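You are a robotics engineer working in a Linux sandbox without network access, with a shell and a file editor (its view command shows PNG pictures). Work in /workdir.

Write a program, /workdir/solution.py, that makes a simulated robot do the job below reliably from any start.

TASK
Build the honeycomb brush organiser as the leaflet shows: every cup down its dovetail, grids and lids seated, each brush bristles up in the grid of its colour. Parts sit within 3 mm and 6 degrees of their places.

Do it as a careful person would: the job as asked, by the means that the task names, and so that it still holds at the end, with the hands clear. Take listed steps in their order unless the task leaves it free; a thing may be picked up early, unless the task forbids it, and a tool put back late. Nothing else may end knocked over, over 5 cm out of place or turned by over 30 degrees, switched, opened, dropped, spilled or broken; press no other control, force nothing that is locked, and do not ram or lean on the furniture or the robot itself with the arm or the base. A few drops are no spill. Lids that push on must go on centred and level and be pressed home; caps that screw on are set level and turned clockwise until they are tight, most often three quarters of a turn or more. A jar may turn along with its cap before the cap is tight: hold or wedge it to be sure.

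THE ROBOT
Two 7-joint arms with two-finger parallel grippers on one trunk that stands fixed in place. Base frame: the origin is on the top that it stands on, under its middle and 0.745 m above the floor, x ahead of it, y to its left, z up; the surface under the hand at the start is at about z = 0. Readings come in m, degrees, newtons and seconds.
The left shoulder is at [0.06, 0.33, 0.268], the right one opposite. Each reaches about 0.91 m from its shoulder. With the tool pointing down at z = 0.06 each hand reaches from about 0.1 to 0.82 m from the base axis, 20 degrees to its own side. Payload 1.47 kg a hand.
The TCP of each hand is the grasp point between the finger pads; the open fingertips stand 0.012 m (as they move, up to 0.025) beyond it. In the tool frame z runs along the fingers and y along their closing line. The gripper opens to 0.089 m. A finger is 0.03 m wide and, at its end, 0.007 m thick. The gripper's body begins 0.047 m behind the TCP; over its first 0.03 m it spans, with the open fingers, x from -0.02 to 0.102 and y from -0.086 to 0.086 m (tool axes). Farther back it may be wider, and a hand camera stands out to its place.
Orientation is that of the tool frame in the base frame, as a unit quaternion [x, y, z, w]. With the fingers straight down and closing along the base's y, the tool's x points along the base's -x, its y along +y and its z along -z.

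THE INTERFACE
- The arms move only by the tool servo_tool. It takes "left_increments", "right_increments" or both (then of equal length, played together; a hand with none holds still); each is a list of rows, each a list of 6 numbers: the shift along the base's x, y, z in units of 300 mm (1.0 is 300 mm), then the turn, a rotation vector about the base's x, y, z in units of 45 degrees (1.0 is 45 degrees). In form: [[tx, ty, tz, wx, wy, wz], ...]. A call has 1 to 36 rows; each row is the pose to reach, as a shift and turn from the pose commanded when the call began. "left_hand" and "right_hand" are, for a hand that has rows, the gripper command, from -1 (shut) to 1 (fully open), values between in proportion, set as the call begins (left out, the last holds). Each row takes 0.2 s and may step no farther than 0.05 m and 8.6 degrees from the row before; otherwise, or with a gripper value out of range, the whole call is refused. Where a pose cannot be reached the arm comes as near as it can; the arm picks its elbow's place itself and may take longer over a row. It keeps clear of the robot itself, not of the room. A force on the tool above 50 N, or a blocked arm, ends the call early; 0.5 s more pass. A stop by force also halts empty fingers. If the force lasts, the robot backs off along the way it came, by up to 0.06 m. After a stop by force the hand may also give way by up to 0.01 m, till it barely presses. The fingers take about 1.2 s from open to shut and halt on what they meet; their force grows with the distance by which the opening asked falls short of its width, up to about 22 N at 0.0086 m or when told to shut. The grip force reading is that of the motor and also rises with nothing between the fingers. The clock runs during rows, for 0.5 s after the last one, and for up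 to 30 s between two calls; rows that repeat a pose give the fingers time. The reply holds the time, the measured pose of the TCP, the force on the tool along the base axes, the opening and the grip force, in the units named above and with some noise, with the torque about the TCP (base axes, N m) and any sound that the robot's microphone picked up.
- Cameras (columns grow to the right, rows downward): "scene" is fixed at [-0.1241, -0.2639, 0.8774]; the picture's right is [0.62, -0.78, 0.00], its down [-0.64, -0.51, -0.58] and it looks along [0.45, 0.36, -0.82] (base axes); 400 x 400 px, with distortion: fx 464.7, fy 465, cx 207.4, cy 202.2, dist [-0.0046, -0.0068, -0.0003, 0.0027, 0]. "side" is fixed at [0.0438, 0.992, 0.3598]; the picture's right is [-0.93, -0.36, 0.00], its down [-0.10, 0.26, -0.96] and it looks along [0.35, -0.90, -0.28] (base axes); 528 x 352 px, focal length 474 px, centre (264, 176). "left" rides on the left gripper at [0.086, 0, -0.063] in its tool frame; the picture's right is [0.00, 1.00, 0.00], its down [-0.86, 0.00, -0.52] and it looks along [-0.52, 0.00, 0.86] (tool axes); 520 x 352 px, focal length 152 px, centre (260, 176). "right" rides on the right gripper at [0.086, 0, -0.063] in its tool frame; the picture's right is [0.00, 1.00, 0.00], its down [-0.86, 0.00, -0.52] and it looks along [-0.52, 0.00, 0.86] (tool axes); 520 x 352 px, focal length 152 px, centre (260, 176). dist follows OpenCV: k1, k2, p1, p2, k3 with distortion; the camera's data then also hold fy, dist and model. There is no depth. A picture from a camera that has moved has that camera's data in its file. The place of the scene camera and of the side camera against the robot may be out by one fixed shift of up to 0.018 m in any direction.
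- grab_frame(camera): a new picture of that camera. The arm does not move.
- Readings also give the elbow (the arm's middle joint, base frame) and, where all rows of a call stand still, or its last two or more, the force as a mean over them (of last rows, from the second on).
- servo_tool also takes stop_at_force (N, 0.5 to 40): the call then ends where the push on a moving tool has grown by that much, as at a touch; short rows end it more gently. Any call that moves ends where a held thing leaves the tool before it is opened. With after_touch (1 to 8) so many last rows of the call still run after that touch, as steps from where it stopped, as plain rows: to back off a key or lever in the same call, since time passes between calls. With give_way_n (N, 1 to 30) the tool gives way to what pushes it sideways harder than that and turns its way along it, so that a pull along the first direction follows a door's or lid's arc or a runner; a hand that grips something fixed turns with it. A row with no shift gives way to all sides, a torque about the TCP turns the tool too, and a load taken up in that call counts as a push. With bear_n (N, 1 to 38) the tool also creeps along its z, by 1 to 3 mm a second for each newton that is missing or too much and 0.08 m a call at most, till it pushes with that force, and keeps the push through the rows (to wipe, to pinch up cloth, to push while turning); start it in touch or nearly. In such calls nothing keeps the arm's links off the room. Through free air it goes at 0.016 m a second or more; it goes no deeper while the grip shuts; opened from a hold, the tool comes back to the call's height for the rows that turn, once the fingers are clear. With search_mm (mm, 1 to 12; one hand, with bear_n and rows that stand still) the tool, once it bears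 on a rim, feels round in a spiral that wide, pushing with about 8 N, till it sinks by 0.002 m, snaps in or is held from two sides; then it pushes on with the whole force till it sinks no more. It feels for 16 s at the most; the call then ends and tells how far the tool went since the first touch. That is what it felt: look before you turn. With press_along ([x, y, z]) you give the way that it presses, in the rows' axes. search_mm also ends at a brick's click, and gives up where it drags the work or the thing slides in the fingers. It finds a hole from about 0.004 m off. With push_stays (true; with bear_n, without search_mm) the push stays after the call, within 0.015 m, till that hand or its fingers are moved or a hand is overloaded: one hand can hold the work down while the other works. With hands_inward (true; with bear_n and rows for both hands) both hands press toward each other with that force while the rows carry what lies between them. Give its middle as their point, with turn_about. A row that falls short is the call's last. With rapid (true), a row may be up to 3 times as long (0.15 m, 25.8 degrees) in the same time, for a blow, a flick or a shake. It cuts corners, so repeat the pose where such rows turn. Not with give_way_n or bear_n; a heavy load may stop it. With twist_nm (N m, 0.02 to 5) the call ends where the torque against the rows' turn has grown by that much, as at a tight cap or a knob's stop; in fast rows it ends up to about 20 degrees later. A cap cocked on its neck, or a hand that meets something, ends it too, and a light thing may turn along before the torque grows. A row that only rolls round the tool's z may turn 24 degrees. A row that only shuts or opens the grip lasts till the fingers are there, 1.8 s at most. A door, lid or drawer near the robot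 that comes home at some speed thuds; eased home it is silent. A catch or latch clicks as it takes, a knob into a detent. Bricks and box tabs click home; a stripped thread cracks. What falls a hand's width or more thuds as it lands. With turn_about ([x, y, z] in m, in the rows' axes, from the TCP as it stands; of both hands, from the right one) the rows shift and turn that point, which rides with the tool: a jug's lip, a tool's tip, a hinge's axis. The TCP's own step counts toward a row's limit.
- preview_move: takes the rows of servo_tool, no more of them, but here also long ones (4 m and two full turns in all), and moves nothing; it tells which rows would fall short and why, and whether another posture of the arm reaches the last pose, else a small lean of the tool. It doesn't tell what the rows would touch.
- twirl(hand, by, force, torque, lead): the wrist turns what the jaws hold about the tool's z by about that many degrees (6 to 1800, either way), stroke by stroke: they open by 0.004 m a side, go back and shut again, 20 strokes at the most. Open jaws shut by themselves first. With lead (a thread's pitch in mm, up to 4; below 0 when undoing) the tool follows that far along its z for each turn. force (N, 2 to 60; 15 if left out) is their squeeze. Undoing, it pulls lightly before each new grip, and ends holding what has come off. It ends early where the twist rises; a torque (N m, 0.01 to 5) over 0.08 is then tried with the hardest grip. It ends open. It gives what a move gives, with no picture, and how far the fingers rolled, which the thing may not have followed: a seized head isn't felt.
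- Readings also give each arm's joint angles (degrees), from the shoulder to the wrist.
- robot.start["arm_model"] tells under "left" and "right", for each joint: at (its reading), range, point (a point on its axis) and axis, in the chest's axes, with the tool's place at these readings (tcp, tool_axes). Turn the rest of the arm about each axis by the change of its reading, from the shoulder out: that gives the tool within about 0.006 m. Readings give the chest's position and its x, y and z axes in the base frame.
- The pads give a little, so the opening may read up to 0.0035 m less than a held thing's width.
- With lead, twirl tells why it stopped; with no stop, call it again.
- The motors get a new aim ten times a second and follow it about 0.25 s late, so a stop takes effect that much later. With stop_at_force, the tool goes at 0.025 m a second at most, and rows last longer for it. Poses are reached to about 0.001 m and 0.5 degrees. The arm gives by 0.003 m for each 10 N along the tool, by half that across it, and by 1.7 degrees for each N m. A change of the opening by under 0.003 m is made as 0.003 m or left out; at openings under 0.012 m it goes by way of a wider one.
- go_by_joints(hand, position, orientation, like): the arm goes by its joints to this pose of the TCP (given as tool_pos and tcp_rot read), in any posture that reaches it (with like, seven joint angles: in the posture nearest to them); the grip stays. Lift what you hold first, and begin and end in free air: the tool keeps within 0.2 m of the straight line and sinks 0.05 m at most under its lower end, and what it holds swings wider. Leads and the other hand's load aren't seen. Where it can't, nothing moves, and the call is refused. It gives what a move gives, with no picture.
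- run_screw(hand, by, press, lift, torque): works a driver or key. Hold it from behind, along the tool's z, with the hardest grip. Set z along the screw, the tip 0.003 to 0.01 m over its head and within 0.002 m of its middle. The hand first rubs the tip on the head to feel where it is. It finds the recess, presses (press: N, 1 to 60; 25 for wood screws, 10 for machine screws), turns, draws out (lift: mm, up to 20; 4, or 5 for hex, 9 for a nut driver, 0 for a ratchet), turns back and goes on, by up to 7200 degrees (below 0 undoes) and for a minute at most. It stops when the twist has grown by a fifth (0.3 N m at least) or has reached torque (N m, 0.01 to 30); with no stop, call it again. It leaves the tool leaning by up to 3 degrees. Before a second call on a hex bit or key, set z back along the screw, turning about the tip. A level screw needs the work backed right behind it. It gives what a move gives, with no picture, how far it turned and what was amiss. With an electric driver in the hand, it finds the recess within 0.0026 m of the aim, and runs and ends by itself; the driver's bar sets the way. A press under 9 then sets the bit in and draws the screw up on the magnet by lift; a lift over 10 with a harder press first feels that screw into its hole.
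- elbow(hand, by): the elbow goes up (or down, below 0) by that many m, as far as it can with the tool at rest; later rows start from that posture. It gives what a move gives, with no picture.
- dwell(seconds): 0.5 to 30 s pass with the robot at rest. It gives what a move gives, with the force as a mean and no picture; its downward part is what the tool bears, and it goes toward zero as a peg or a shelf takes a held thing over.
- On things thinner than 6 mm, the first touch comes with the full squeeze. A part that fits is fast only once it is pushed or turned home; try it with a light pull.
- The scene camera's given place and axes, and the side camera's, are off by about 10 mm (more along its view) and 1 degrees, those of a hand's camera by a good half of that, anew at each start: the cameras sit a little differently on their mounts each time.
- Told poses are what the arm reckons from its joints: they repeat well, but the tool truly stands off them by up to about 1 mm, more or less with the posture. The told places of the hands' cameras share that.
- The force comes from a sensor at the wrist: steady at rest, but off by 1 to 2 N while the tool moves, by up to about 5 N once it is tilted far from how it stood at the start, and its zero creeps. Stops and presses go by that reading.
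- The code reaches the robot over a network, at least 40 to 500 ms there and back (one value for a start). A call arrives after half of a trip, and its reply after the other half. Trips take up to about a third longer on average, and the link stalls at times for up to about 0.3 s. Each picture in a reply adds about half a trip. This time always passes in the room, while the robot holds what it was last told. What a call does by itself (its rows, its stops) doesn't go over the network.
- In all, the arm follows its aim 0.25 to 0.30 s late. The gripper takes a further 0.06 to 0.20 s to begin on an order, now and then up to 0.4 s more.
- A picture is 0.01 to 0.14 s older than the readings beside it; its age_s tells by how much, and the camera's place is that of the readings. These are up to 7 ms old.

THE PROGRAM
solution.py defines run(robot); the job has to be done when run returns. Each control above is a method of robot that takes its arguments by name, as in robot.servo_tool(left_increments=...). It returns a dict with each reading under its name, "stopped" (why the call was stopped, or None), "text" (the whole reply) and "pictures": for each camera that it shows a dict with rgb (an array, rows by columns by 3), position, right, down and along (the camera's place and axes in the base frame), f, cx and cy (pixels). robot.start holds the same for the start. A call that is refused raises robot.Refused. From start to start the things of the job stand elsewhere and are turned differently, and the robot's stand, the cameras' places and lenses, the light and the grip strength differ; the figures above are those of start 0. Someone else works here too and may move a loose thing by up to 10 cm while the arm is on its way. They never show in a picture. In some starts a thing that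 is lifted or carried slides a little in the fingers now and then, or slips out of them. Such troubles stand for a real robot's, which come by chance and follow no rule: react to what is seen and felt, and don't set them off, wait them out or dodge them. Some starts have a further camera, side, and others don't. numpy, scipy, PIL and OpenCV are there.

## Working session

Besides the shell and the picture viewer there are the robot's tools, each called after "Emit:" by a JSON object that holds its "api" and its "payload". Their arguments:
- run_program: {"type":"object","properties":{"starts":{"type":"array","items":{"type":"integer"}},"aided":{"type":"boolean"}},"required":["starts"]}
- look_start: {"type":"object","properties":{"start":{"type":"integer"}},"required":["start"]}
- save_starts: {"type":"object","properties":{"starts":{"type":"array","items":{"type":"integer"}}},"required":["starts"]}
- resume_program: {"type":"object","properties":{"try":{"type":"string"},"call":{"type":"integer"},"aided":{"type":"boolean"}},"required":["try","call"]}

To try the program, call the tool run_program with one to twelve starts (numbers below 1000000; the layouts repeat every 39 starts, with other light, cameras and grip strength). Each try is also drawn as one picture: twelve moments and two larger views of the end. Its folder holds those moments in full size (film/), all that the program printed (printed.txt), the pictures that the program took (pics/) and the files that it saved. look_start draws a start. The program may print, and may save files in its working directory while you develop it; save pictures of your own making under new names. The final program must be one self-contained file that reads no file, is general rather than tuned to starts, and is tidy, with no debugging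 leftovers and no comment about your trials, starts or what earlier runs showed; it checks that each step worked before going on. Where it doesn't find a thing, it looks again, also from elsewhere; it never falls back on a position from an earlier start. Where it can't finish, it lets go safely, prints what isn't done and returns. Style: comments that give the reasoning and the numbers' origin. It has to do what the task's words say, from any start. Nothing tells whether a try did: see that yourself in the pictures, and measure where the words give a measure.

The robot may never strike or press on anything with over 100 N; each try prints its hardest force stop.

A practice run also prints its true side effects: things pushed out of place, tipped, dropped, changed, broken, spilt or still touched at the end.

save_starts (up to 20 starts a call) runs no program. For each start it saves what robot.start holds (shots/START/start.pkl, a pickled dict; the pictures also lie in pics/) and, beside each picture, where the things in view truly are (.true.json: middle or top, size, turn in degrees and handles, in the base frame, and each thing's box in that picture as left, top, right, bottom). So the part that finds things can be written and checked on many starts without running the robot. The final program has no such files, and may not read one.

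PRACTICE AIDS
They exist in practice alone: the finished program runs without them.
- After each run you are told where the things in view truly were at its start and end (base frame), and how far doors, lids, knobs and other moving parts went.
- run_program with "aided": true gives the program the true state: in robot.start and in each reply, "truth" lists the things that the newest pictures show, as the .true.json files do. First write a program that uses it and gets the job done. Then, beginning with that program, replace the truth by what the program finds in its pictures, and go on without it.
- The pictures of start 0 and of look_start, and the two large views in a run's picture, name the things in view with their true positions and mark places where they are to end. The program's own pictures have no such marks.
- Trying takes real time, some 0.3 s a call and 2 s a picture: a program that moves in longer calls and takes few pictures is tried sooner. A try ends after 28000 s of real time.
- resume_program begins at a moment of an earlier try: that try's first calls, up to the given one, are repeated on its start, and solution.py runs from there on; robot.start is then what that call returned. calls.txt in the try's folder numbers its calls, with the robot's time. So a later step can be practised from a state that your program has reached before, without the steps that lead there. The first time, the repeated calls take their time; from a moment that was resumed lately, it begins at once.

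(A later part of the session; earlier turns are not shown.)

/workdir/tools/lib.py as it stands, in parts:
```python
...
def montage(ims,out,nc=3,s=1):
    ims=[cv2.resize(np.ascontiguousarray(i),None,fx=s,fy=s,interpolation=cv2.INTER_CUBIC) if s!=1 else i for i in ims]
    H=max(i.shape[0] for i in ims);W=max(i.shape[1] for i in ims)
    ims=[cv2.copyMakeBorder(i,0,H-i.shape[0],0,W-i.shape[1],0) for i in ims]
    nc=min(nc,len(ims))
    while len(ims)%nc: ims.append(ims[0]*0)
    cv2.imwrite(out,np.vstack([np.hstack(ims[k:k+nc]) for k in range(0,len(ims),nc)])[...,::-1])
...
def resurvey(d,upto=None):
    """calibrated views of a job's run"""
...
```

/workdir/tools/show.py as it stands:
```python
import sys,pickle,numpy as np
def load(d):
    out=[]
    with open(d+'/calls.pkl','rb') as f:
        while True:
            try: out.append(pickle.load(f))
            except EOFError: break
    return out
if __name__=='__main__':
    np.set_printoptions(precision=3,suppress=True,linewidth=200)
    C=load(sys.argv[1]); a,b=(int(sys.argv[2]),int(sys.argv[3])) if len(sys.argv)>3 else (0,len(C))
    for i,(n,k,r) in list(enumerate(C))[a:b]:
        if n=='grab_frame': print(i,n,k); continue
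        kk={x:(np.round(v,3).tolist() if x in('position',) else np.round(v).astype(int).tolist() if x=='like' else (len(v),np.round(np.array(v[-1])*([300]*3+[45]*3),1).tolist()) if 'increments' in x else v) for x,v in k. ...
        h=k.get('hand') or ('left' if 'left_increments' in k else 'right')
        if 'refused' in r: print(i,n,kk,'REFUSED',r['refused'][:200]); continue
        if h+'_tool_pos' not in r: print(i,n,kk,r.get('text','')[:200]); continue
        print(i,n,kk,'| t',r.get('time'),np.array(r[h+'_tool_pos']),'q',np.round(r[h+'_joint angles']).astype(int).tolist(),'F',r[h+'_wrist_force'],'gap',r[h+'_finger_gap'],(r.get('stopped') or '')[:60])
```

```bash
cd /workdir && sed -n 1,270p src/h_job.py
```

```text
# ----------------------------------------------------------------------------
# The organiser, as the leaflet shows it.
# ----------------------------------------------------------------------------
class Slot:
    """A place in the organiser, given from the part that carries it. period: the turn after which a part is alike."""

    def __init__(self, kind, base, offset, period):
        self.kind, self.base, self.offset, self.period = kind, base, offset, period
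        self.thing = None

    @property
    def pose(self):
        return self.base.thing.pose @ self.offset

    @property
    def depth(self):
        """How far a part goes down from where it would land if it missed."""
        if self.kind in BRUSHES:
            return LID_TOP - self.offset[2, 3]
        return HUB_TOP - PLATE_TOP if self.kind in CUPS else PLUG

    def targets(self):
        """The part's equal poses, each with its cost. The last cup's neighbours leave the fingers no
        room to take it all the way: it is let go with its rail wholly in the dovetail."""
        if self.kind in CUPS:
            return [(self.pose, 0)] + [(lifted(self.pose, lift), 1 + 100 * lift) for lift in (0.014, 0.017, 0.020)]
        return [(self.pose @ spin(z=turn), 0) for turn in range(0, 360, self.period)]

    def seat(self, thing):
        self.thing, thing.slot = thing, self

    def vacate(self):
        self.thing.slot, self.thing = None, None


def leaflet_steps(stand):
    """The leaflet's steps, each a list of slots. Angles are about the hub: 0 is to the right, 90 the back."""
    root = Slot("stand", None, None, 60)
    root.seat(stand)
    cups = {angle: Slot(kind, root, spin(z=angle) @ shift(SEAT_RADIUS, 0, PLATE_TOP) @ spin(z=180), 360)
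            for kind, angles in (("tall", (60, 120)), ("medium", (0, 180)), ("low", (240, 300))) for angle in angles}
    covers = [Slot(kind, cups[angle], shift(z=CUP_HEIGHT[cups[angle].kind] - PLUG) @ spin(z=180 - angle), 60 if kind == "lid" else 120)
              for kind, angle in (("lid", 240), ("lid", 300), ("lid", 0), ("lid", 180), ("black grid", 120), ("purple grid", 60))]
    floor = CUP_FLOOR + PLUG - CUP_HEIGHT["tall"]
    brushes = [Slot(grid.kind.replace("grid", "brush"), grid, pose(heading(hole) * HOLE_RING + UP * floor), 15)
               for grid in covers[4:] for hole in HOLE_ANGLES]
    return [[slot for slot in cups.values() if slot.kind == kind] for kind in CUPS] + [covers, brushes]


def resting_places(thing, spots):
    """Poses, with their costs, in which a part can be put down to be taken anew: upright if the hand
    can manage it, else as near to that as will do."""
    if thing.kind in CUPS:      # on its side, it lies on a flat other than the rail's
        ways = [(0, 0, 0)] + [(90, roll, 4) for roll in (60, 120, 180, 240, 300) if tilt_of(thing.pose) > 110]
    elif thing.kind in COVERS:  # from 50 degrees it still drops back onto its plug
        ways = [(0, 0, 0)] + [(tilt, roll, tilt / 15) for tilt in (25, 50) for roll in range(0, 360, 30) if tilt_of(thing.pose) > 60]
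    else:
        ways = [(90, roll, 0) for roll in range(0, 360, 15)]
    places = []
    for (rank, spot), (tilt, roll, cost), yaw in itertools.product(enumerate(spots), ways, range(0, 360, 45)):
        place = pose(spot, rotation((0, 0, yaw)) @ rotation((0, tilt, 0)) @ rotation((0, 0, roll))) @ shift(*-thing.shape.middle)
        places.append((lifted(place, -apply(place, thing.shape.skin)[:, 2].min()), cost + 0.3 * rank))
    return places


# ----------------------------------------------------------------------------
# The job.
# ----------------------------------------------------------------------------
TRIES = 9           # for one slot; putting a part down to take it anew counts as one
TOUCH = 5           # N: well above the 1 to 2 N by which the reading is off in motion


class Job:
    def __init__(self, robot):
        self.arms = [Arm(robot, "left"), Arm(robot, "right")]
        self.world = World()
        self.planner = Planner(self.world, self.arms)
        self.busy = self.arms[1]    # the one arm that is not at rest
        self.steps = []
        self.scans = 0
        self.lost_at = None         # where a part was last known that has gone from there

    # Getting about.
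    def use(self, arm):
        if arm is not self.busy:
            self.travel(self.planner.rests[self.busy])
            self.busy = arm

    def travel(self, station, goal=None):
        """Swing the arm into the station's posture, at its pose or at a goal above that."""
        arm, goal = station.arm, station.tool if goal is None else goal
        self.use(arm)
        joints = arm.solve(goal, station.joints)
        stops = arm.allows(joints) and self.planner.route(arm, goal, joints)
        log("travel", arm.name, show(goal), np.round(joints).astype(int).tolist() if stops else None, stops and len(stops)) #DEV
        try:
            if not stops:
                raise Unreachable("the %s arm has no clear way to its goal" % arm.name)
            for stop in stops[:-1]:
                arm.swing(arm.forward(stop)[0], stop)
            arm.swing(goal, joints)
        except Unreachable:
            self.planner.refused.append(station)
            raise

    def rise(self, arm, stand_off=0.0):
        """Draw the hand back along its fingers, then lift it above the things."""
        backed = arm.aim @ shift(z=-stand_off)
        goal = self.planner.above(backed, arm.gap, self.planner.space(arm.held), load_of(arm.held, arm.grasp))
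        if stand_off:
            arm.glide(backed, 0.06)
        if gap_between(goal, backed)[0] > 0.002:
            arm.glide(goal, 0.1)

    def peek(self, arm, point, height, back, sides, pitch):
        """A picture from a viewpoint, as a list: empty if the arm cannot get there."""
        station = self.planner.viewpoint(arm, point, height, back, sides, pitch)
        try:
            if station:
                self.travel(station)
                return [arm.look()]
        except Unreachable as setback:
            log("no view", setback) #DEV
            pass
        return []

    def look_round(self, arm, point, count=3):
        """Pictures of a point from several sides."""
        outward = bearing(point - arm.shoulder) + 25 * self.scans
        sides = np.linspace(-120, 120, count) * (1 if (arm.joints[6] > 0) == (arm.name == "right") else -1)
        return [view for side in sides
                for view in self.peek(arm, point, 0.25, 0.08, outward + side + np.array([0, 25, -25]), 5)]

    def nearer_arm(self, point):
        return self.busy if self.busy.held else self.arms[int(point[1] < -0.05)]

    # Finding things.
    def scan(self, arm):
        """Pictures from 0.3 m up, in a zigzag over the arm's half of the table. Each new scan takes other places."""
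        ys = np.arange(0.1, 0.7, 0.08) if arm.name == "left" else np.arange(-0.36, 0.1, 0.08)
        views = []
        for k, y in enumerate(ys + 0.02 * (self.scans // 2)):
            point = np.array([0.25 if (k + self.scans) % 2 else 0.41, y, 0])
            views += self.peek(arm, point, 0.3, 0, bearing(arm.shoulder - point) + np.array([35, -35, 80, -80]), 15)
        return views

    def calibrate(self, arm, middle, views):
        """Take the hub from four sides and slants, and fit the camera's place on the hand to that."""
        outward = bearing(middle - arm.shoulder)
        for side, pitch, back, height in ((120, 10, 0.02, 0.29), (40, -25, 0.07, 0.23), (-40, 0, 0.05, 0.275), (-120, -25, 0.09, 0.23)):
            side *= 1 if arm.name == "left" else -1
            for turn in (0, 30, -30):
                taken = self.peek(arm, middle, height, back, [outward + side + turn], pitch)
                views += taken
                if taken:
                    break
        fits = [(view, find_stand([view], middle, 0.025)) for view in views
                if view.arm is arm and np.linalg.norm((view.camera[:3, 3] - middle)[:2]) < 0.2]
        sightings = [(view, fit.pose) for view, fit in fits if fit]
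        if len(sightings) < 2:
            raise Setback("the %s camera does not see the stand well enough" % arm.name)
        if self.world.stand:
            fit = calibrate(arm, sightings, self.world.stand.pose, 0.7)
        else:
            start = upright(np.median([place[:3, 3] for _, place in sightings], axis=0) * (1, 1, 0), yaw_of(sightings[-1][1]))
            fit = calibrate(arm, sightings, start, 10)
        log("calibrated", arm.name, len(sightings), "%.2f" % fit.support, show(fit.pose), diff(np.eye(4), arm.camera_error)) #DEV
        if fit.support < 0.45:
            arm.camera_error = np.eye(4)
            raise Setback("the %s camera's views of the stand do not agree" % arm.name)
        return fit.pose

    def survey(self):
        """Find the stand, calibrate both cameras on it, and find the leaflet and the parts."""
        left, right = self.arms
        self.world.things.clear()
        self.world.stand = None
        views = self.scan(left)
        fits = [find_stand([view], view.camera[:3, 3], 0.16) for view in views if view.camera[1, 3] < 0.45]
        fit = max(filter(None, fits), key=lambda fit: fit.support * np.sqrt(fit.seen), default=None)
        if not fit:
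            raise Setback("the stand is not in sight")
        place = self.calibrate(left, fit.pose[:3, 3] * (1, 1, 0), views)
        # The stand is alike from six sides. Its back, for the tall cups, is the side away from the robot.
        self.world.stand = self.world.add("stand", like_turn(place, spin(z=-90)))
        views += self.scan(right)
        self.calibrate(right, place[:3, 3], views)
        leaflet = find_leaflet(views)
        if not leaflet:
            raise Setback("the leaflet is not in sight")
        self.world.add("leaflet", leaflet.pose)
        self.world.note_bare_table(views)
        self.steps = leaflet_steps(self.world.stand)
        self.world.seek(views, CUPS + COVERS)
        self.report() #DEV
        brushes = self.world.of_kind(*BRUSHES)
        if brushes and any(map(self.world.missing, BRUSHES)):     # in their rack they hide each other
            self.search_near(np.mean([brush.middle for brush in brushes], axis=0), ())
        if any(map(self.world.missing, KIT)):
            self.search_table(CUPS + COVERS)

    def report(self): #DEV
        log("world", "; ".join(t.kind + show(t.pose) + (str(t.rail_votes.round().astype(int).tolist()) if t.kind in CUPS else "") for t in self.world.things), "missing", [k for k in KIT if self.world.missing(k)]) #DEV

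    def search_table(self, may_lie):
        self.scans += 1
        views = [view for arm in (self.busy, self.planner.other(self.busy)) for view in self.scan(arm)]
        self.world.review(views)
        self.world.seek(views, may_lie)
        self.report() #DEV

    def search_near(self, point, may_lie=KIT):
        """Look for missing parts round a point: someone may have moved one by 0.1 m, or it fell there."""
        views = self.look_round(self.nearer_arm(point), point, 4)
        self.world.review(views)
        self.world.seek(views, may_lie, np.maximum(point[:2] - 0.15, TABLE[0]), np.minimum(point[:2] + 0.15, TABLE[1]))
        self.report() #DEV

    def lose(self, thing, why):
        self.world.things.remove(thing)
        self.lost_at = thing.middle
        raise Setback("the %s %s" % (thing.kind, why))

    def sight(self, arm, thing):
        """Settle a loose part's pose in a new picture."""
        view, others, before = arm.look(), self.world.bodies(thing), thing.pose
        slack = (2, 2, 1, 1.5, 1.5, 0.01) if thing.kind in BRUSHES else (3, 3, 2, 3, 3, 4)
        fit = refine(fitting_shape(thing.kind), thing.pose, [view], others, slack)
        log("sight", thing.kind, "%.2f %d" % (fit.support, fit.seen), "like %.2f" % likeness(thing.kind, fit.pose, [view], others), diff(before, fit.pose)) #DEV
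        if fit.support < 0.35:
            self.lose(thing, "is not where it was")
        thing.pose = fit.pose
        if thing.kind in CUPS:
            thing.weigh_rail([view], others)
            log("rail", thing.rail_votes.round().astype(int).tolist()) #DEV
        if gap_between(before, thing.pose)[1] > 20:
            raise Setback("the %s is turned otherwise than it seemed" % thing.kind)

    def follow_stand(self, arm, view):
        if not self.world.track_stand([view]):
            self.rise(arm)
            self.world.track_stand(self.look_round(arm, self.world.stand.pose[:3, 3]), search_round=True)
            raise Setback("the stand is not where it was")

    def sight_held(self, arm, view):
        """Measure how the part sits in the fingers. It can shift along the pads and pivot between them."""
        thing, grasp = arm.held, arm.grasp
        if arm.gap < grasp.width - 0.005:
            raise Setback("the fingers have closed further")
        pads, roll = grasp.tool @ shift(z=0.015), 5 if thing.kind in COVERS else 0.7
        slack = (1.5, 0.7, 1.5, 0.7, 3, roll)
        thing.pose = before = view.tool @ inverse(grasp.tool)
        fit = refine(thing.shape, before, [view], (), slack, WIDE, pads)
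        log("held", thing.kind, "%.2f %d" % (fit.support, fit.seen), diff(inverse(view.tool) @ before @ pads, inverse(view.tool) @ fit.pose @ pads)) #DEV
        if fit.support < 0.45:
            slides = [lifted(before @ pads @ spin(y=pivot) @ inverse(pads), -drop)
                      for drop in np.arange(0, 0.021, 0.004) for pivot in range(-20, 21, 5)]
            fit = max((refine(thing.shape, slid, [view], (), slack, WIDE, pads) for slid in slides), key=lambda fit: fit.support)
            log("  slid", "%.2f %d" % (fit.support, fit.seen), diff(inverse(view.tool) @ before @ pads, inverse(view.tool) @ fit.pose @ pads)) #DEV
        thing.pose, grasp.tool = fit.pose, inverse(fit.pose) @ view.tool

    # Taking and leaving parts.
    def pick(self, thing, grasp, station):
        arm = station.arm

        def backed():
            return thing.pose @ grasp.tool @ shift(z=-grasp.stand_off)
```

```bash
cd /workdir && sed -n 271,521p src/h_job.py; cat tools/rec.py tools/lib.py tools/at.py tools/dry.py
```

```text
        self.travel(station, self.planner.above(lifted(backed(), 0.04), grasp.opening, self.planner.space()))
        arm.set_gap(grasp.opening)
        self.sight(arm, thing)
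        if not arm.can_follow([backed(), thing.pose @ grasp.tool]):
            self.planner.refused.append(station)
            raise Unreachable("the %s hand cannot get down to the %s" % (arm.name, thing.kind))
        arm.glide(backed(), 0.1)
        self.sight(arm, thing)
        if gap_between(arm.tool, backed())[0] > 0.0015:
            arm.glide(backed())
        left = arm.probe(thing.pose @ grasp.tool, TOUCH)
        log("down", diff(thing.pose @ grasp.tool, arm.tool), arm.force) #DEV
        if left > 0.003:
            self.rise(arm, grasp.stand_off)
            self.lose(thing, "or something beside it stopped the fingers")
        arm.set_gap(0)
        log("grip %.4f" % arm.gap, arm.force) #DEV
        if not -0.0045 < arm.gap - grasp.width < 0.003:     # the pads give by up to 3.5 mm
            arm.set_gap(grasp.opening)
            self.rise(arm, grasp.stand_off)
            self.lose(thing, "is not between the fingers")
        # The jaws centre the part, whatever the pictures said.
        held = inverse(arm.tool) @ thing.pose
        held[1, 3] = inverse(grasp.tool)[1, 3]
        held[:3, :3] = grasp.tool[:3, :3].T
        arm.held, arm.grasp = thing, copy.copy(grasp)
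        arm.grasp.tool = inverse(held)
        self.rise(arm)

    def let_go(self, arm):
        thing, grasp = arm.held, arm.grasp
        thing.pose = arm.tool @ inverse(grasp.tool)
        arm.held = None
        arm.set_gap(grasp.width + RELEASE)
        self.rise(arm, grasp.stand_off)
        return thing

    def put_down(self, arm):
        """Put the held part on a free spot of the table."""
        thing = arm.held
        places = resting_places(thing, self.world.free_spots(thing))
        way = self.planner.transfer([thing], places, arm)
        if not way:
            raise Setback("there is no spot to put the %s down" % thing.kind)
        _, grasp, _, k, station = way
        log("put down", thing.kind, show(places[k][0])) #DEV
        self.travel(station, self.planner.above(station.tool, arm.gap, self.planner.space(thing), load_of(thing, grasp)))
        self.sight_held(arm, arm.look())
        rest = places[k][0] @ grasp.tool
        arm.glide(lifted(rest, 0.025), 0.1)
        arm.probe(lifted(rest, -0.001), 3)
        self.let_go(arm)
        self.sight(arm, thing)

    def aim_at(self, arm, slot):
        """Measure the held part and its place in one picture, so that the camera's errors cancel."""
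        view = arm.look()
        self.sight_held(arm, view)
        self.follow_stand(arm, view)
        base = slot.base.thing
        if base is not self.world.stand:
            fit = refine(base.shape, base.pose, [view], self.world.bodies(base), (0.7, 0.7, 0.01, 0.01, 0.01, 1), NARROW)
            log("base %.2f %d" % (fit.support, fit.seen), diff(base.pose, fit.pose)) #DEV
            if fit.support > 0.4:
                base.pose = fit.pose

    def insert(self, slot, k, station):
        arm = station.arm
        thing, space = arm.held, self.planner.space(arm.held)
        lift = slot.targets()[k][0][2, 3] - slot.pose[2, 3]

        def over(height, out=0.0):
            """The tool's pose with the part at height above its seat, and that far out from the hub."""
            outward = unit((slot.pose - self.world.stand.pose)[:3, 3] * (1, 1, 0))
            return pose(UP * (height - lift) + outward * out) @ slot.targets()[k][0] @ arm.grasp.tool

        self.travel(station, self.planner.above(station.tool, arm.gap, space, load_of(thing, arm.grasp)))
        self.aim_at(arm, slot)
        distance, angle = gap_between(over(lift), station.tool)
        if distance > 0.008 or angle > 8:
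            raise Setback("the %s or its place has shifted" % thing.kind)
        # Wait just above what borders on the way down; a cover, higher, so as not to hide its cup.
        wait = space.top(slot.pose[:3, 3], 0.009 if slot.kind in BRUSHES else 0.036) + 0.007 - slot.pose[2, 3]
        wait = max(wait, 0.042 * (slot.kind in COVERS))
        # A neighbour may lean 3 mm into the way. So cups and covers come down farther out, and move in at the last.
        out = 0.006 * (slot.kind not in BRUSHES)
        if not arm.can_follow([over(wait, out), over(lift)]):
            self.planner.refused.append(station)
            raise Unreachable("the %s hand cannot get down to the stand" % arm.name)
        for _ in range(3):
            arm.glide(over(wait, out), 0.08)
            self.aim_at(arm, slot)
            distance, angle = gap_between(arm.tool, over(wait, out))
            if distance < 0.002 and angle < 1.5:
                break
        entry = slot.depth + 0.006
        if arm.probe(over(entry, out), TOUCH) > 0.004:
            raise Setback("something is in the way of the %s" % thing.kind)
        # Where it lands on a rim, feel round. A cup is not tried farther out, where its rail would pass the slot by.
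        for side in (None, 180, 90, 270) if slot.kind in CUPS else (None, 0, 120, 240, 60, 180, 300):
            aside = np.zeros(3) if side is None else rotation((0, 0, side)) @ (over(0, 0.0018) - over(0))[:3, 3]
            arm.settle(pose(aside) @ over(entry))
            log("entry", side, diff(over(entry), arm.tool), arm.force) #DEV
            if self.push_home(arm, slot, over(lift)):
                break
            arm.glide(lifted(arm.aim, over(entry)[2, 3] - arm.aim[2, 3]))
        else:
            raise Setback("the %s does not find its way in" % thing.kind)
        self.let_go(arm)
        view = arm.look()
        self.follow_stand(arm, view)
        if not self.is_seated(thing, slot, [view]):
            raise Setback("the %s is not seated" % thing.kind)
        slot.seat(thing)

    def push_home(self, arm, slot, seat):
        """Lower the part until it bears, with the tool about at seat. False if it does not enter."""
        def short():
            return arm.tool[2, 3] - seat[2, 3]

        def height():
            return (arm.tool @ inverse(arm.grasp.tool))[2, 3] - slot.pose[2, 3]

        def lower(force, **options):
            arm.probe(lifted(arm.aim, seat[2, 3] - beyond - arm.aim[2, 3]), force, **options)
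            log("lower", force, diff(seat, arm.tool), arm.force) #DEV

        # One camera judges heights to 3 mm. So aim that far past the seat, unless the part is to be let go above it.
        beyond = 0.003 * (height() - short() < 0.005)
        lower(TOUCH)
        if height() > slot.depth - 0.003 and slot.kind not in BRUSHES:
            lower(2 * TOUCH)        # enough for a chamfer to push a cup along its play
        if height() > slot.depth - 0.003:
            return False
        # What has entered and rubs is pushed harder, the hand yielding sideways so that it does not bind.
        if short() > 0.0015 + 0.003 * (slot.kind in BRUSHES) or slot.kind in COVERS:
            lower(12, give_way_n=2)
        if short() > 0.004 and slot.kind not in BRUSHES:
            lower(25, give_way_n=2)
        if short() > 0.0045 or np.linalg.norm((arm.tool - seat)[:2, 3]) > 0.003:
            raise Setback("the %s does not go down into its place" % slot.kind)
        return True

    def is_seated(self, thing, slot, views):
        """Measure a part against its place, with a margin on the task's 3 mm and 6 degrees."""
        others = self.world.bodies(thing)
        # It lies anywhere between where it was let go and its seat.
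        fall = thing.pose[2, 3] - slot.pose[2, 3]
        fits = [refine(thing.shape, lifted(thing.pose, -drop), views, others, (2, 2, 3, 3, 3, 0.01 if thing.kind in BRUSHES else 3))
                for drop in np.linspace(fall, 0, int(abs(fall) / 0.004) + 1)]
        fit = max(fits, key=lambda fit: fit.support)
        fit.pose, middle = like_turn(fit.pose, slot.pose, slot.period), shift(*thing.shape.middle * UP)
        distance, angle = gap_between(fit.pose @ middle, slot.pose @ middle)
        angle = tilt_of(fit.pose) if thing.kind in BRUSHES else angle
        log("seated?", thing.kind, "%.2f %d" % (fit.support, fit.seen), diff(slot.pose @ middle, fit.pose @ middle)) #DEV
        if fit.support < 0.3 or distance > 0.003 or angle > 5:
            thing.pose = fit.pose
            return False
        if thing.kind not in BRUSHES:
            level = pose((*fit.pose[:2, 3], slot.pose[2, 3]), slot.pose[:3, :3])
            thing.pose = refine(thing.shape, level, views, others, (1.5, 1.5, 0.01, 0.01, 0.01, 2), NARROW).pose
        return True

    # The order of work.
    def in_the_way(self, slot):
        """Loose parts that lie in a slot or over it."""
        reach = 0.012 if slot.kind in BRUSHES else 0.036
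        return [thing for thing in self.world.loose() if thing is not self.busy.held
                and np.hypot(*(thing.skin - slot.pose[:3, 3]).T[:2]).min() < reach]

    def fetch(self, slot):
        """Take a part for the slot; failing that, one that has to be put elsewhere first."""
        if self.lost_at is not None:
            point, self.lost_at = self.lost_at, None
            self.search_near(point)
        if not self.world.loose(slot.kind):
            self.search_table([slot.kind])
        parts, blockers = self.world.loose(slot.kind), self.in_the_way(slot)
        if not parts:
            raise Setback("no %s is in sight" % slot.kind)
        way = self.planner.transfer([part for part in parts if set(blockers) <= {part}], slot.targets(), self.busy)
        neighbours = [thing for thing in self.world.loose(*CUPS, *COVERS) if thing not in parts
                      and min(np.linalg.norm(thing.middle - part.middle) for part in parts) < 0.1]
        for thing in blockers + parts + neighbours:
            way = way or self.planner.transfer([thing], resting_places(thing, self.world.free_spots(thing)), self.busy)
        if not way:
            self.search_near(parts[0].middle)
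            raise Setback("no grasp fits a %s" % slot.kind)
        thing, grasp, station, _, end = way
        log("PICK", thing.kind, show(thing.pose), station.arm.name, "grasp", show(grasp.tool @ spin(x=180)), "cost %.1f %.1f %.1f" % (grasp.cost, station.cost, end.cost), "to", show(end.tool @ inverse(grasp.tool))) #DEV
        self.pick(thing, grasp, station)

    def deliver(self, slot, misses):
        arm = self.busy
        way = (arm.held.kind == slot.kind and misses < 3 and not self.in_the_way(slot)
               and self.planner.transfer([arm.held], slot.targets(), arm))
        if way:
            self.insert(slot, way[3], way[4])
        else:
            self.put_down(arm)

    def recover(self):
        """After a setback: learn whether the hand still holds its part, and lift it clear."""
        arm = self.busy
        if arm.held:
            arm.set_gap(0)
            if arm.gap < 0.004:
                self.world.things.remove(arm.held)
                self.lost_at, arm.held = arm.tool[:3, 3], None
                print("The part has slipped out of the fingers.")
        self.rise(arm)

    def attempt(self, step):
        try:
            step()
            return True
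        except Setback as setback:
            print("Setback: %s." % setback)
            self.count = getattr(self, "count", 0) + 1 #DEV
            if self.count > 10: raise SystemError("dev abort") #DEV
        try:
            self.recover()
        except Setback as setback:
            print("Setback: %s." % setback)
        return False

    def fill(self, slot):
        misses = 0
        for _ in range(TRIES):
            if slot.thing or not slot.base.thing:
                return
            if not self.busy.held:
                misses = 0
                self.attempt(lambda: self.fetch(slot))
            if self.busy.held:
                misses += not self.attempt(lambda: self.deliver(slot, misses))

    def work(self):
        for self.scans in range(3):
            if self.attempt(self.survey):
                break
        for step in self.steps:
            for slot in self.planner.order([slot for slot in step if slot.base.thing]):
                self.fill(slot)


def run(robot):
    job = Job(robot)
    job.work()
    job.attempt(lambda: job.travel(job.planner.rests[job.busy]))
    print("Not done:", [slot.kind for step in job.steps for slot in step if not slot.thing])


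# ---- development only: record every call ----
import pickle as _pk, time as _tm, traceback as _tb
class _Rec:
    def __init__(s,robot):
        s._r=robot; s.start=robot.start; s.Refused=robot.Refused; s.f=open('calls.pkl','wb'); s.n=0; s.t=0; s.truth=None
        _pk.dump(('start',{},dict(robot.start,pictures={c:dict(p) for c,p in robot.start['pictures'].items()})),s.f)
    def __getattr__(s,name):
        def call(**k):
            try: r=getattr(s._r,name)(**k)
            except s.Refused as e:
                _pk.dump((name,k,{'refused':str(e)}),s.f); s.f.flush(); print('   REFUSED',name,str(e)[:300]); raise
            s.n+=1; s.t=r.get('time',s.t); s.truth=r.get('truth',s.truth)
            _pk.dump((name,k,dict(r,pictures={c:dict(p) for c,p in (r.get('pictures') or {}).items()})),s.f); s.f.flush()
            if r.get('stopped') and 'as much as was asked' not in r['stopped']: print('   STOP',s.n,name,r['stopped'][:200])
            for l in r.get('text','').split('\n'):
                if 'sound' in l or 'heard' in l or 'thud' in l: print('   SOUND',s.n,l[:200])
            return r
        return call
_run=run
def run(robot):
    t=_tm.time(); c=_tm.process_time(); rec=_Rec(robot)
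    global DEV; DEV=rec
    try: _run(rec)
    except SystemError: print('DEV ABORT')
    finally: print('calls',rec.n,'sim',rec.t,'real',round(_tm.time()-t),'cpu',round(_tm.process_time()-c))
import sys,glob,pickle,json,numpy as np,os
sys.path.insert(0,'/workdir/tools')
np.set_printoptions(precision=3,suppress=True,linewidth=200)
from show import load
for _f in sorted(glob.glob('/workdir/src/*.py')):
    exec(compile(open(_f).read(),_f,'exec'),globals())
class Fake:
    class Refused(Exception): pass
    def __init__(s,start): s.start=start
def replay(d):
    C=load(d); rb=Fake(C[0][2]); A={n:Arm(rb,n) for n in('left','right')}; V=[]
    for i,(n,k,r) in enumerate(C):
        if 'left_tool_pos' in r:
            for a in A.values(): a.take(r)
        for c,p in (r.get('pictures') or {}).items():
            if c in A: v=View(p,A[c]); v.n=i; V.append(v)
    return C,A,V
def ray(v,px):
    c=v.camera; return c[:3,3],c[:3,:3]@np.array([*((np.array(px)-v.centre)/v.focal),1])
def tri(obs):
    M=np.zeros((3,3));b=np.zeros(3)
    for o,d in obs:
        d=d/np.linalg.norm(d);P=np.eye(3)-np.outer(d,d);M+=P;b+=P@o
    return np.linalg.solve(M,b)
def montage(ims,out,nc=3,s=1):
    ims=[cv2.resize(np.ascontiguousarray(i),None,fx=s,fy=s,interpolation=cv2.INTER_CUBIC) if s!=1 else i for i in ims]
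    H=max(i.shape[0] for i in ims);W=max(i.shape[1] for i in ims)
    ims=[cv2.copyMakeBorder(i,0,H-i.shape[0],0,W-i.shape[1],0) for i in ims]
    nc=min(nc,len(ims))
    while len(ims)%nc: ims.append(ims[0]*0)
    cv2.imwrite(out,np.vstack([np.hstack(ims[k:k+nc]) for k in range(0,len(ims),nc)])[...,::-1])
def truth(start):
    return start['truth']
def draw(v,items,s=2,others=()):
    im=cv2.resize(v.rgb,None,fx=s,fy=s,interpolation=cv2.INTER_CUBIC)
    for k,(shape,T) in enumerate(items):
        m=v.visible_edges(shape,T,[o for o in items if o[1] is not T]+list(others))
        px=(v.pixels(apply(inverse(v.camera)@T,m[:,:3]))+.5)*s-.5
        for p in px: cv2.circle(im,(int(p[0]*16),int(p[1]*16)),12,((255,0,0),(0,200,255),(255,255,0),(0,255,0))[k%4],-1,cv2.LINE_AA,4)
    return im
def survey(s,d=None,verbose=False):
    C,A,V=replay(d or f'runs/006_start{s}')
    S=np.array([t for t in C[0][2]['truth'] if 'stand' in t['name']][0]['centre'])*[1,1,0]
    stand=None
    for a in A.values():
        sg=[]
        for v in V:
            if v.arm is a and np.linalg.norm((v.camera[:3,3]-S)[:2])<.2:
                f=find_stand([v],S,.02)
                if f: sg.append((v,f.pose))
        first=stand is None
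        if first: stand=upright(np.mean([p[:3,3] for _,p in sg],0)*[1,1,0],yaw_of(sg[0][1]))
        f=calibrate(a,sg,stand,10 if first else .7)
        if verbose: print(s,a.name,len(sg),'sup %.2f'%f.support,(f.pose[:3,3]-S)*1000,a.camera_error[:3,3]*1000,rotvec_of(a.camera_error))
        if first: stand=f.pose
    return C,A,V,stand
NAMES={'tall':'tall','medium':'medium','low':'low','lid':'lid','black brush grid':'black grid','purple brush grid':'purple grid','black eye':'black brush','purple cheek':'purple brush','stand':'stand'}
def kind_of(t): return [v for k,v in NAMES.items() if k in t['name']][0]
def compare(W,tr,verbose=True):
    bad=0
    for t in tr:
        k=kind_of(t); c=[th for th in W.of_kind(k)]
        if not c: print('   MISSING',k); bad+=1; continue
        def cen(th): return apply(th.pose,(.003 if k in CUPS else 0,0,th.shape.middle[2]))
        th=min(c,key=lambda th:np.linalg.norm(cen(th)-t['centre'])); e=(cen(th)-t['centre'])*1000
        per={'lid':60,'stand':60}.get(k,120 if 'grid' in k else 360)
        dy=wrap(bearing(th.pose[:3,0])-t['yaw']-(180 if k in CUPS else 0),per) if k not in BRUSHES else 0
        flag=np.linalg.norm(e)>2.5 or abs(dy)>4 or abs(tilt_of(th.pose)-t['tilt'])>3
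        bad+=flag
        if flag or verbose: print('  ','!!' if flag else '  ',k,e.round(1),'yaw %.0f tilt %.0f/%d'%(dy,tilt_of(th.pose),t['tilt']),th.rail_votes.round(0) if k in CUPS else '')
    return bad
def resurvey(d,upto=None):
    """calibrated views of a job's run"""
    C,A,V=replay(d); S=np.array([t for t in C[0][2]['truth'] if 'stand' in t['name']][0]['centre'])*[1,1,0] if 'truth' in C[0][2] else None
    import re
    for l in open(d+'/printed.txt'):
        m=re.search(r'calibrated (\w+) .*\((.*) y(.*) t0\) d\((.*)\|(.*)\)',l)
        if m:
            A[m[1]].camera_error=nudge([*map(float,m[4].split()),*map(float,m[5].split())])
            if m[1]=='left': stand=like_turn(upright([*map(float,m[2].split())],float(m[3])),spin(z=-90))
    t=0
    for i,(n,k,r) in enumerate(C):
        t=r.get('time',t)
        for v in V:
            if v.n==i: v.t=t
    return C,A,[v for v in V if v.n>0],stand
from lib import *
d=sys.argv[1]; ts=list(map(float,sys.argv[2:]))
C,A,V,stand=resurvey(d)
ims=[]
for t in ts:
    v=min(V,key=lambda v:abs(v.t-t)); ims.append(v.rgb[20:260,130:390])
montage(ims,'v/a.png',3,2)
from lib import *
import time
def world_from_truth(s):
    T={}
    for f in glob.glob(f'shots/{s}/pics/*.true.json'):
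        for t in json.load(open(f))['things']: T[(t['name'],tuple(t['centre']))]=t
    W=World()
    for t in T.values():
        k=kind_of(t); c=np.array(t['centre'])
        if k=='stand': W.stand=W.add(k,like_turn(upright(c*[1,1,0],t['yaw']),spin(z=-90))); continue
        P=upright(c,t['yaw']+(180 if k in CUPS else 0))@shift(-.003 if k in CUPS else 0,0,-SHAPES[k].middle[2])
        if t['tilt']>40: P[2,3]=0
        W.add(k,P)
    W.place_rack(); W.missing=lambda k:0
    xs=[apply(t.pose,t.shape.skin)[:,0].max() for t in W.things]
    W.add('leaflet',pose((max(.5,max(xs)+.005),.22,0),rotation((0,30,0))))
    return W
def dry(s,W=None,verbose=True):
    st=pickle.load(open(f'shots/{s}/start.pkl','rb')); J=Job(Fake(st)); 
    J.world=W=W or world_from_truth(s); P=J.planner; P.world=W
    for a in J.arms: a.joints=P.rests[a].joints; a.tool=P.rests[a].tool
    busy=J.arms[0]; steps=leaflet_steps(W.stand); t0=time.process_time(); out=[]; travel=0
    def go(a,goal,near):
        nonlocal travel
        q=a.solve(goal,near); r=a.allows(q) and P.route(a,goal,q)
        if not r: out.append('NOROUTE(%s %s->%s)'%(a.allows(q),a.joints.round().tolist(),None if q is None else q.round().tolist())); globals()['LAST']=(P,a,goal,q,a.joints.copy(),a.tool.copy(),a.held,a.grasp); os.environ.get('STOP') and 1/0
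        else:
            travel+=sum(np.abs(x-y).max() for x,y in zip([a.joints]+r,r))
            if len(r)>1: out.append('[%d]'%len(r))
        a.joints,a.tool=q,goal
    for sl in (sl for st in steps for sl in P.order(st)):
        parts=W.loose(sl.kind)
        if not parts:
            parts=[W.add(sl.kind,upright((.35,.75,0) if sl.kind in CUPS else (.22,-.08,.008) if sl.kind in COVERS else (.3,-.3,.008),17*s))]
        way=P.transfer(parts,sl.targets(),busy)
        if not way:
            out.append('NOPLAN '+sl.kind); th=parts[0]; th.pose=sl.pose; sl.seat(th); continue
        th,g,a,k,b=way; arm=a.arm
        if arm is not busy: go(busy,P.rests[busy].tool,P.rests[busy].joints); busy=arm
        arm.gap=g.opening
        go(arm,P.above(lifted(a.tool@shift(z=-g.stand_off),.04),g.opening,P.space()),a.joints)
        arm.held,arm.grasp=th,g; arm.gap=g.width
        arm.tool=P.above(a.tool,g.width,P.space(th),load_of(th,g)); arm.joints=arm.solve(arm.tool,a.joints)
        go(arm,P.above(b.tool,g.width,P.space(th),load_of(th,g)),b.joints)
        arm.held=None; th.pose=sl.pose; sl.seat(th)
        arm.tool=P.above(b.tool@shift(z=-g.stand_off),g.width,P.space()); arm.joints=arm.solve(arm.tool,b.joints)
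        out.append('%s%s:%.1f/%.1f/%.1f%s%s'%(sl.kind[:2],arm.name[0].upper(),g.cost,a.cost,b.cost,'F'*int(abs(a.joints[4])>100),'f'*int(abs(b.joints[4])>100))+('^' if k and sl.kind in CUPS else ''))
    print(s,'cpu %.0f travel %.0fs'%(time.process_time()-t0,travel/45),' '.join(out),flush=True)
if __name__=='__main__':
    for s in map(int,sys.argv[1:]): dry(s)
```

```bash
cd /workdir && awk '$1>=520' runs/017_start6/printed.txt | cut -c1-170 | head -150
```

```text
Setback: the tall does not go down into its place.
521 lower 5 d(0.3 -0.9 1.2|-0.2 -0.3 -0.1) [ 0.8 -1.4  0.9]
522 lower 12 d(0.4 -1.5 1.1|0.2 -0.2 -0.2) [-0.6 -0.9  7.9]
528 stand 0.54 304 d(0.0 0.0 -0.0|-0.0 -0.0 0.0)
528 seated? lid 0.63 53 d(0.7 -0.6 0.7|1.2 0.6 0.9)
528 PICK black brush (0.366 -0.065 0.008 y-0 t0) left grasp (-0.019 0.000 0.130 y180 t35) cost 0.0 0.0 0.1 to (0.395 0.227 0.015 y78 t0)
528 travel left (0.324 -0.066 0.224 y1 t145) [68, -6, 0, 131, -45, 50, -84] 1
536 sight black brush 0.78 37 like 1.00 d(0.0 -0.5 0.4|-0.4 0.6 0.0)
538 sight black brush 0.70 38 like 1.00 d(-0.0 -0.3 0.4|-0.2 0.1 0.0)
541 down d(0.3 -0.1 0.0|0.1 0.0 -0.2) [ 0.2 -0.3 -0.2]
543 grip 0.0099 [ 0.3 -0.2  0. ]
546 travel left (0.391 0.209 0.275 y78 t145) [40, -14, 0, 127, -30, 86, -54] 1
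548 held black brush 0.78 39 d(0.1 0.9 0.1|-0.1 -0.4 -0.1)
548 stand 0.62 373 d(0.6 0.3 -0.0|0.0 0.0 -0.3)
548 base 0.49 72 d(-0.0 -0.3 -0.0|-0.0 0.0 -0.1)
550 held black brush 0.78 39 d(0.1 0.3 0.0|0.1 -0.3 -0.2)
550 stand 0.63 387 d(-0.0 -0.2 -0.0|0.0 0.0 -0.2)
550 base 0.64 67 d(0.0 -0.6 -0.0|-0.0 -0.0 0.1)
552 entry None d(-0.2 0.3 0.2|0.0 -0.2 0.0) [ 0.3 -0.1 -0.3]
557 lower 5 d(0.5 0.4 1.5|0.0 -0.2 0.0) [-0.1  0.1  0.7]
561 stand 0.60 435 d(-0.0 0.1 0.0|-0.0 0.0 0.1)
561 seated? black brush 0.67 27 d(1.0 0.1 1.2|-0.6 0.4 -0.1)
561 PICK purple brush (0.365 -0.111 0.008 y0 t0) left grasp (-0.019 0.000 0.130 y180 t35) cost 0.0 0.0 0.8 to (0.396 0.197 0.015 y65 t0)
561 travel left (0.324 -0.112 0.224 y1 t145) [71, 2, 0, 122, -43, 52, -83] 1
567 sight purple brush 0.70 37 like 1.00 d(0.5 0.5 0.2|-0.2 0.5 0.0)
569 sight purple brush 0.66 38 like 1.00 d(0.4 -0.1 -0.3|-0.1 -0.2 0.0)
572 down d(0.6 0.1 -0.0|0.1 -0.1 0.3) [ 0.1 -0.4  0. ]
573 grip 0.0099 [ 0.3 -0.1  0.3]
576 travel left (0.389 0.181 0.330 y65 t145) [46, -18, 0, 123, -32, 89, -65] 1
578 held purple brush 0.60 32 d(-0.2 0.4 0.6|0.0 -1.9 -0.1)
578 stand 0.62 362 d(-0.2 -0.5 -0.0|0.0 0.0 -0.1)
578 base 0.62 74 d(-0.3 -0.2 -0.0|0.0 0.0 -0.3)
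581 held purple brush 0.60 32 d(-0.6 0.3 -0.1|0.2 -2.0 -0.2)
581 stand 0.59 452 d(0.0 0.6 0.0|-0.0 0.0 -0.0)
581 base 0.57 74 d(-0.1 -0.0 -0.0|0.0 0.0 -0.2)
582 held purple brush 0.61 35 d(-0.5 0.2 0.1|0.1 -1.5 -0.1)
582 stand 0.60 452 d(-0.1 -0.3 -0.0|0.0 0.0 -0.2)
582 base 0.56 74 d(-0.1 -0.2 -0.0|0.0 0.0 -0.2)
Setback: something is in the way of the purple brush.
587 travel left (0.388 0.180 0.330 y66 t150) [43, -19, 0, 122, -28, 87, -69] 1
588 held purple brush 0.72 36 d(-0.3 0.7 0.2|0.1 1.1 -0.2)
588 stand 0.61 414 d(0.2 0.1 -0.0|-0.0 0.0 0.2)
588 base 0.60 73 d(-0.1 0.1 0.0|0.0 0.0 -0.1)
590 held purple brush 0.76 36 d(-0.3 0.2 0.3|0.2 -0.5 -0.2)
590 stand 0.59 451 d(-0.2 -0.1 -0.0|-0.0 0.0 -0.2)
590 base 0.53 74 d(-0.1 -0.1 0.0|0.0 0.0 -0.1)
Setback: something is in the way of the purple brush.
595 travel left (0.389 0.179 0.330 y67 t150) [43, -19, 0, 122, -28, 87, -69] 1
596 held purple brush 0.70 36 d(-0.1 0.1 0.1|-0.5 -0.1 0.3)
596 stand 0.62 407 d(0.3 -0.1 -0.0|-0.0 0.0 0.2)
596 base 0.59 73 d(0.2 -0.0 -0.0|-0.0 0.0 -0.2)
599 held purple brush 0.74 36 d(0.0 -0.1 0.4|0.1 -1.1 -0.0)
599 stand 0.60 455 d(-0.3 -0.1 -0.0|0.0 0.0 -0.3)
599 base 0.54 74 d(0.1 -0.2 -0.0|0.0 0.0 -0.0)
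Setback: something is in the way of the purple brush.
603 put down purple brush (0.250 0.161 0.008 y-90 t90)
603 travel left (0.248 0.030 0.157 y-90 t119) [71, 30, 0, 98, -18, 110, 164] 1
609 held purple brush 0.73 36 d(0.4 -0.0 -0.4|-0.3 2.5 0.2)
619 sight purple brush 0.80 34 like 0.14 d(-0.7 -0.4 -0.7|-0.1 -0.0 -0.3)
619 PICK purple brush (0.408 -0.065 0.010 y18 t0) left grasp (-0.018 0.005 0.130 y165 t35) cost 0.0 0.0 0.8 to (0.395 0.196 0.015 y78 t0)
619 travel left (0.367 -0.068 0.224 y3 t145) [63, -2, 0, 127, -44, 49, -86] 2
628 sight purple brush 0.63 36 like 1.00 d(0.2 0.4 -0.1|-0.2 0.2 0.0)
630 sight purple brush 0.63 37 like 1.00 d(0.7 0.5 -0.1|0.1 0.1 -0.0)
633 down d(0.1 -0.3 0.3|-0.2 0.1 0.1) [ 0.4 -0.5  0.3]
634 grip 0.0099 [0.3 0.  0. ]
637 travel left (0.387 0.179 0.330 y63 t145) [46, -18, 0, 123, -33, 89, -65] 1
639 held purple brush 0.61 33 d(-0.3 0.4 0.5|-0.2 -1.2 0.0)
639 stand 0.65 362 d(0.4 0.3 -0.0|0.0 0.0 0.3)
639 base 0.64 74 d(-0.1 0.0 -0.0|0.0 0.0 -0.2)
642 held purple brush 0.56 32 d(-0.2 0.2 0.2|-0.2 1.1 0.1)
642 stand 0.61 445 d(-0.4 -0.1 -0.0|0.0 0.0 -0.2)
642 base 0.60 74 d(-0.0 -0.1 0.0|0.0 -0.0 0.1)
646 entry None d(-0.1 -0.7 -0.1|-0.0 0.2 0.3) [ 0.5 -0.4 -0.1]
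651 lower 5 d(0.4 0.2 3.7|-0.1 0.1 0.3) [ 0.9 -0.2  1.2]
656 stand 0.56 477 d(0.4 -0.1 0.0|0.0 0.0 -0.1)
656 seated? purple brush 0.68 24 d(0.3 0.2 0.8|-0.6 0.7 0.4)
656 PICK black brush (0.408 -0.108 0.008 y-2 t1) left grasp (0.005 0.018 0.130 y75 t35) cost 0.0 0.0 0.7 to (0.375 0.236 0.015 y33 t0)
656 travel left (0.420 -0.072 0.223 y-109 t146) [38, 6, 0, 117, 41, 52, 86] 1
662 sight black brush 0.75 37 like 1.00 d(1.9 -0.6 0.0|-0.0 -0.8 -0.0)
664 sight black brush 0.69 38 like 1.00 d(0.1 -0.2 0.3|0.1 -0.0 -0.0)
666 down d(0.3 -0.1 -0.1|-0.1 0.1 0.0) [0.3 0.3 0.4]
668 grip 0.0099 [ 0.4 -0.1  0.6]
671 travel left (0.370 0.253 0.331 y-72 t145) [-10, -41, 0, 142, 36, 77, 90] 1
673 held black brush 0.76 41 d(0.0 0.9 0.1|-0.1 -1.4 -0.2)
673 stand 0.61 434 d(-0.8 0.0 0.0|0.0 0.0 -0.1)
673 base 0.60 71 d(0.3 0.6 -0.0|0.0 0.0 -0.2)
676 held black brush 0.78 40 d(-0.3 0.3 -0.3|0.1 -0.3 -0.2)
676 stand 0.56 489 d(0.1 -0.2 -0.0|0.0 0.0 0.2)
676 base 0.52 69 d(-0.1 0.3 -0.0|0.0 0.0 0.0)
680 entry None d(0.7 0.0 1.0|0.4 -0.2 -0.3) [ 0.4 -0.2  0.1]
685 lower 5 d(0.6 0.0 1.9|0.4 -0.3 -0.4) [0.7 0.1 1.3]
690 stand 0.55 466 d(0.1 -0.1 -0.0|-0.0 0.0 0.1)
690 seated? black brush 0.45 26 d(-0.2 0.5 0.3|-0.0 1.0 -0.5)
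690 PICK purple brush (0.408 -0.156 0.009 y6 t0) left grasp (0.009 0.016 0.130 y60 t35) cost 0.0 0.0 0.1 to (0.376 0.183 0.015 y169 t0)
690 travel left (0.425 -0.118 0.223 y-114 t145) [40, 14, 0, 107, 42, 56, 83] 1
694 sight purple brush 0.64 36 like 1.00 d(0.8 -0.2 -0.1|-0.2 0.0 0.0)
696 sight purple brush 0.62 37 like 1.00 d(-0.2 -0.0 -0.0|-0.1 -0.1 0.0)
699 down d(-0.6 -0.2 -0.3|0.0 0.1 0.2) [ 0.3 -0.1  0.6]
700 grip 0.0099 [0.5 0.  0.4]
703 travel left (0.361 0.173 0.331 y34 t145) [50, -36, 0, 139, -36, 76, -88] 1
708 held purple brush 0.62 32 d(0.0 0.6 0.2|-0.3 -0.6 0.1)
708 stand 0.55 408 d(0.4 0.1 -0.0|0.0 -0.0 0.0)
708 base 0.59 68 d(0.1 -0.3 -0.0|-0.0 0.0 -0.1)
710 held purple brush 0.64 33 d(-0.1 0.3 0.1|0.1 -1.0 -0.1)
710 stand 0.54 496 d(-0.5 0.2 0.0|0.0 -0.0 0.0)
710 base 0.51 66 d(-0.2 -0.1 -0.0|-0.0 0.0 -0.0)
712 entry None d(0.2 -0.1 -0.1|-0.2 -0.2 0.1) [ 0.4 -0.4  0.2]
714 lower 5 d(-0.1 -0.2 92.5|-0.1 -0.2 0.1) [ 0.7 -0.4  0.7]
718 entry 0 d(0.9 -0.7 -0.3|0.1 -0.1 -0.2) [ 0.4 -0.1  0.1]
719 lower 5 d(0.7 -0.5 92.6|0.1 0.0 -0.2) [ 0.  -0.4  0.9]
722 entry 120 d(0.7 1.7 -0.1|-0.2 0.4 0.3) [ 0.5 -0.3 -0.2]
724 lower 5 d(0.1 1.9 92.8|-0.1 0.2 0.4) [ 0.2 -0.3  1.5]
727 entry 240 d(-1.8 -0.8 0.2|0.2 -0.2 0.3) [ 0.6 -0.3  0.1]
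729 lower 5 d(-1.6 -1.0 92.4|0.2 -0.0 0.2) [ 0.1 -0.3  0.7]
732 entry 60 d(0.7 0.8 -0.6|0.1 -0.0 0.2) [ 0.6 -0.4  0.3]
733 lower 5 d(0.6 0.7 92.5|0.1 -0.0 0.3) [ 0.  -0.2  1.2]
737 entry 180 d(-1.6 2.0 0.0|-0.3 -0.4 -0.2) [ 0.5 -0.3 -0.1]
738 lower 5 d(-1.1 1.5 92.4|-0.3 -0.4 -0.2) [ 0.  -0.2  0.7]
740 entry 300 d(-0.3 -1.8 -0.1|0.1 0.0 -0.2) [ 0.4 -0.4  0.1]
742 lower 5 d(-0.4 -1.9 92.6|0.3 -0.1 -0.2) [ 0.  -0.3  1.3]
Setback: the purple brush does not find its way in.
746 travel left (0.361 0.173 0.332 y33 t147) [49, -36, 0, 138, -34, 75, -89] 1
747 held purple brush 0.63 36 d(-0.3 0.6 -0.1|-0.4 1.0 0.2)
747 stand 0.57 432 d(0.4 0.1 0.0|0.0 0.0 0.3)
747 base 0.59 67 d(0.3 0.0 0.0|0.0 0.0 -0.1)
749 held purple brush 0.65 35 d(-0.6 0.3 0.3|0.2 0.0 -0.2)
749 stand 0.56 507 d(-0.2 -0.1 0.0|-0.0 0.0 -0.2)
749 base 0.55 65 d(-0.1 0.3 0.0|-0.0 0.0 -0.0)
754 entry None d(-0.2 -0.1 0.3|-0.0 -0.2 0.1) [ 0.4 -0.2  0.1]
755 lower 5 d(0.0 -0.6 92.6|-0.0 -0.1 0.1) [ 0.4 -0.2  0.9]
758 entry 0 d(1.4 -0.9 -0.2|0.2 0.0 -0.1) [ 0.2 -0.3  0.1]
760 lower 5 d(1.6 -1.1 92.7|0.3 0.2 -0.0) [ 0.3 -0.4  0.8]
763 entry 120 d(0.7 2.2 0.5|-0.1 0.1 -0.0) [ 0.5 -0.6 -0.3]
765 lower 5 d(0.4 2.2 92.5|-0.1 0.1 -0.2) [ 0.2 -0.3  0.7]
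768 entry 240 d(-0.9 -0.1 -0.5|0.0 0.2 0.5) [ 0.4 -0.4  0.1]
770 lower 5 d(-1.0 -0.0 92.8|0.0 0.2 0.5) [0.2 0.  1.1]
772 entry 60 d(1.3 0.7 -0.2|0.3 -0.3 -0.1) [ 0.5 -0.4  0. ]
773 lower 5 d(1.0 0.4 92.7|0.3 -0.3 -0.1) [ 0.2 -0.3  1.2]
777 entry 180 d(-1.3 0.9 0.7|-0.1 0.1 -0.0) [ 0.4 -0.5  0.3]
778 lower 5 d(-1.6 1.4 92.6|-0.1 0.1 -0.0) [ 0.5 -0.3  0.6]
782 entry 300 d(-0.6 -1.7 -0.4|-0.1 0.1 -0.0) [ 0.2 -0.5  0.4]
783 lower 5 d(-0.4 -2.0 92.4|-0.1 0.1 -0.0) [0.1 0.  0.8]
Setback: the purple brush does not find its way in.
787 travel left (0.361 0.172 0.331 y32 t146) [50, -36, 0, 139, -35, 75, -88] 1
788 held purple brush 0.71 35 d(-0.1 0.2 -0.2|0.1 2.0 -0.2)
788 stand 0.51 416 d(0.5 -0.2 0.0|0.0 0.0 0.1)
788 base 0.56 68 d(0.5 -0.7 -0.0|-0.0 0.0 -0.0)
791 held purple brush 0.66 35 d(-0.7 -0.1 -0.6|0.0 -0.5 -0.0)
791 stand 0.53 486 d(-0.3 0.1 0.0|0.0 0.0 -0.2)
791 base 0.53 66 d(-0.0 -0.2 -0.0|-0.0 0.0 0.0)
```

```bash
cd /workdir && cat > tools/held.py <<'EOF'
from lib import *
d=sys.argv[1]; ts=list(map(float,sys.argv[2:]))
C,A,V,stand=resurvey(d)
ims=[]
for t in ts:
    v=min(V,key=lambda v:abs(v.t-t)); ims.append(v.rgb[10:290,190:330])
montage(ims,'v/a.png',4,3)
EOF
./py tools/held.py runs/017_start6 550 582 590 710
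```

```text
(no output)
```

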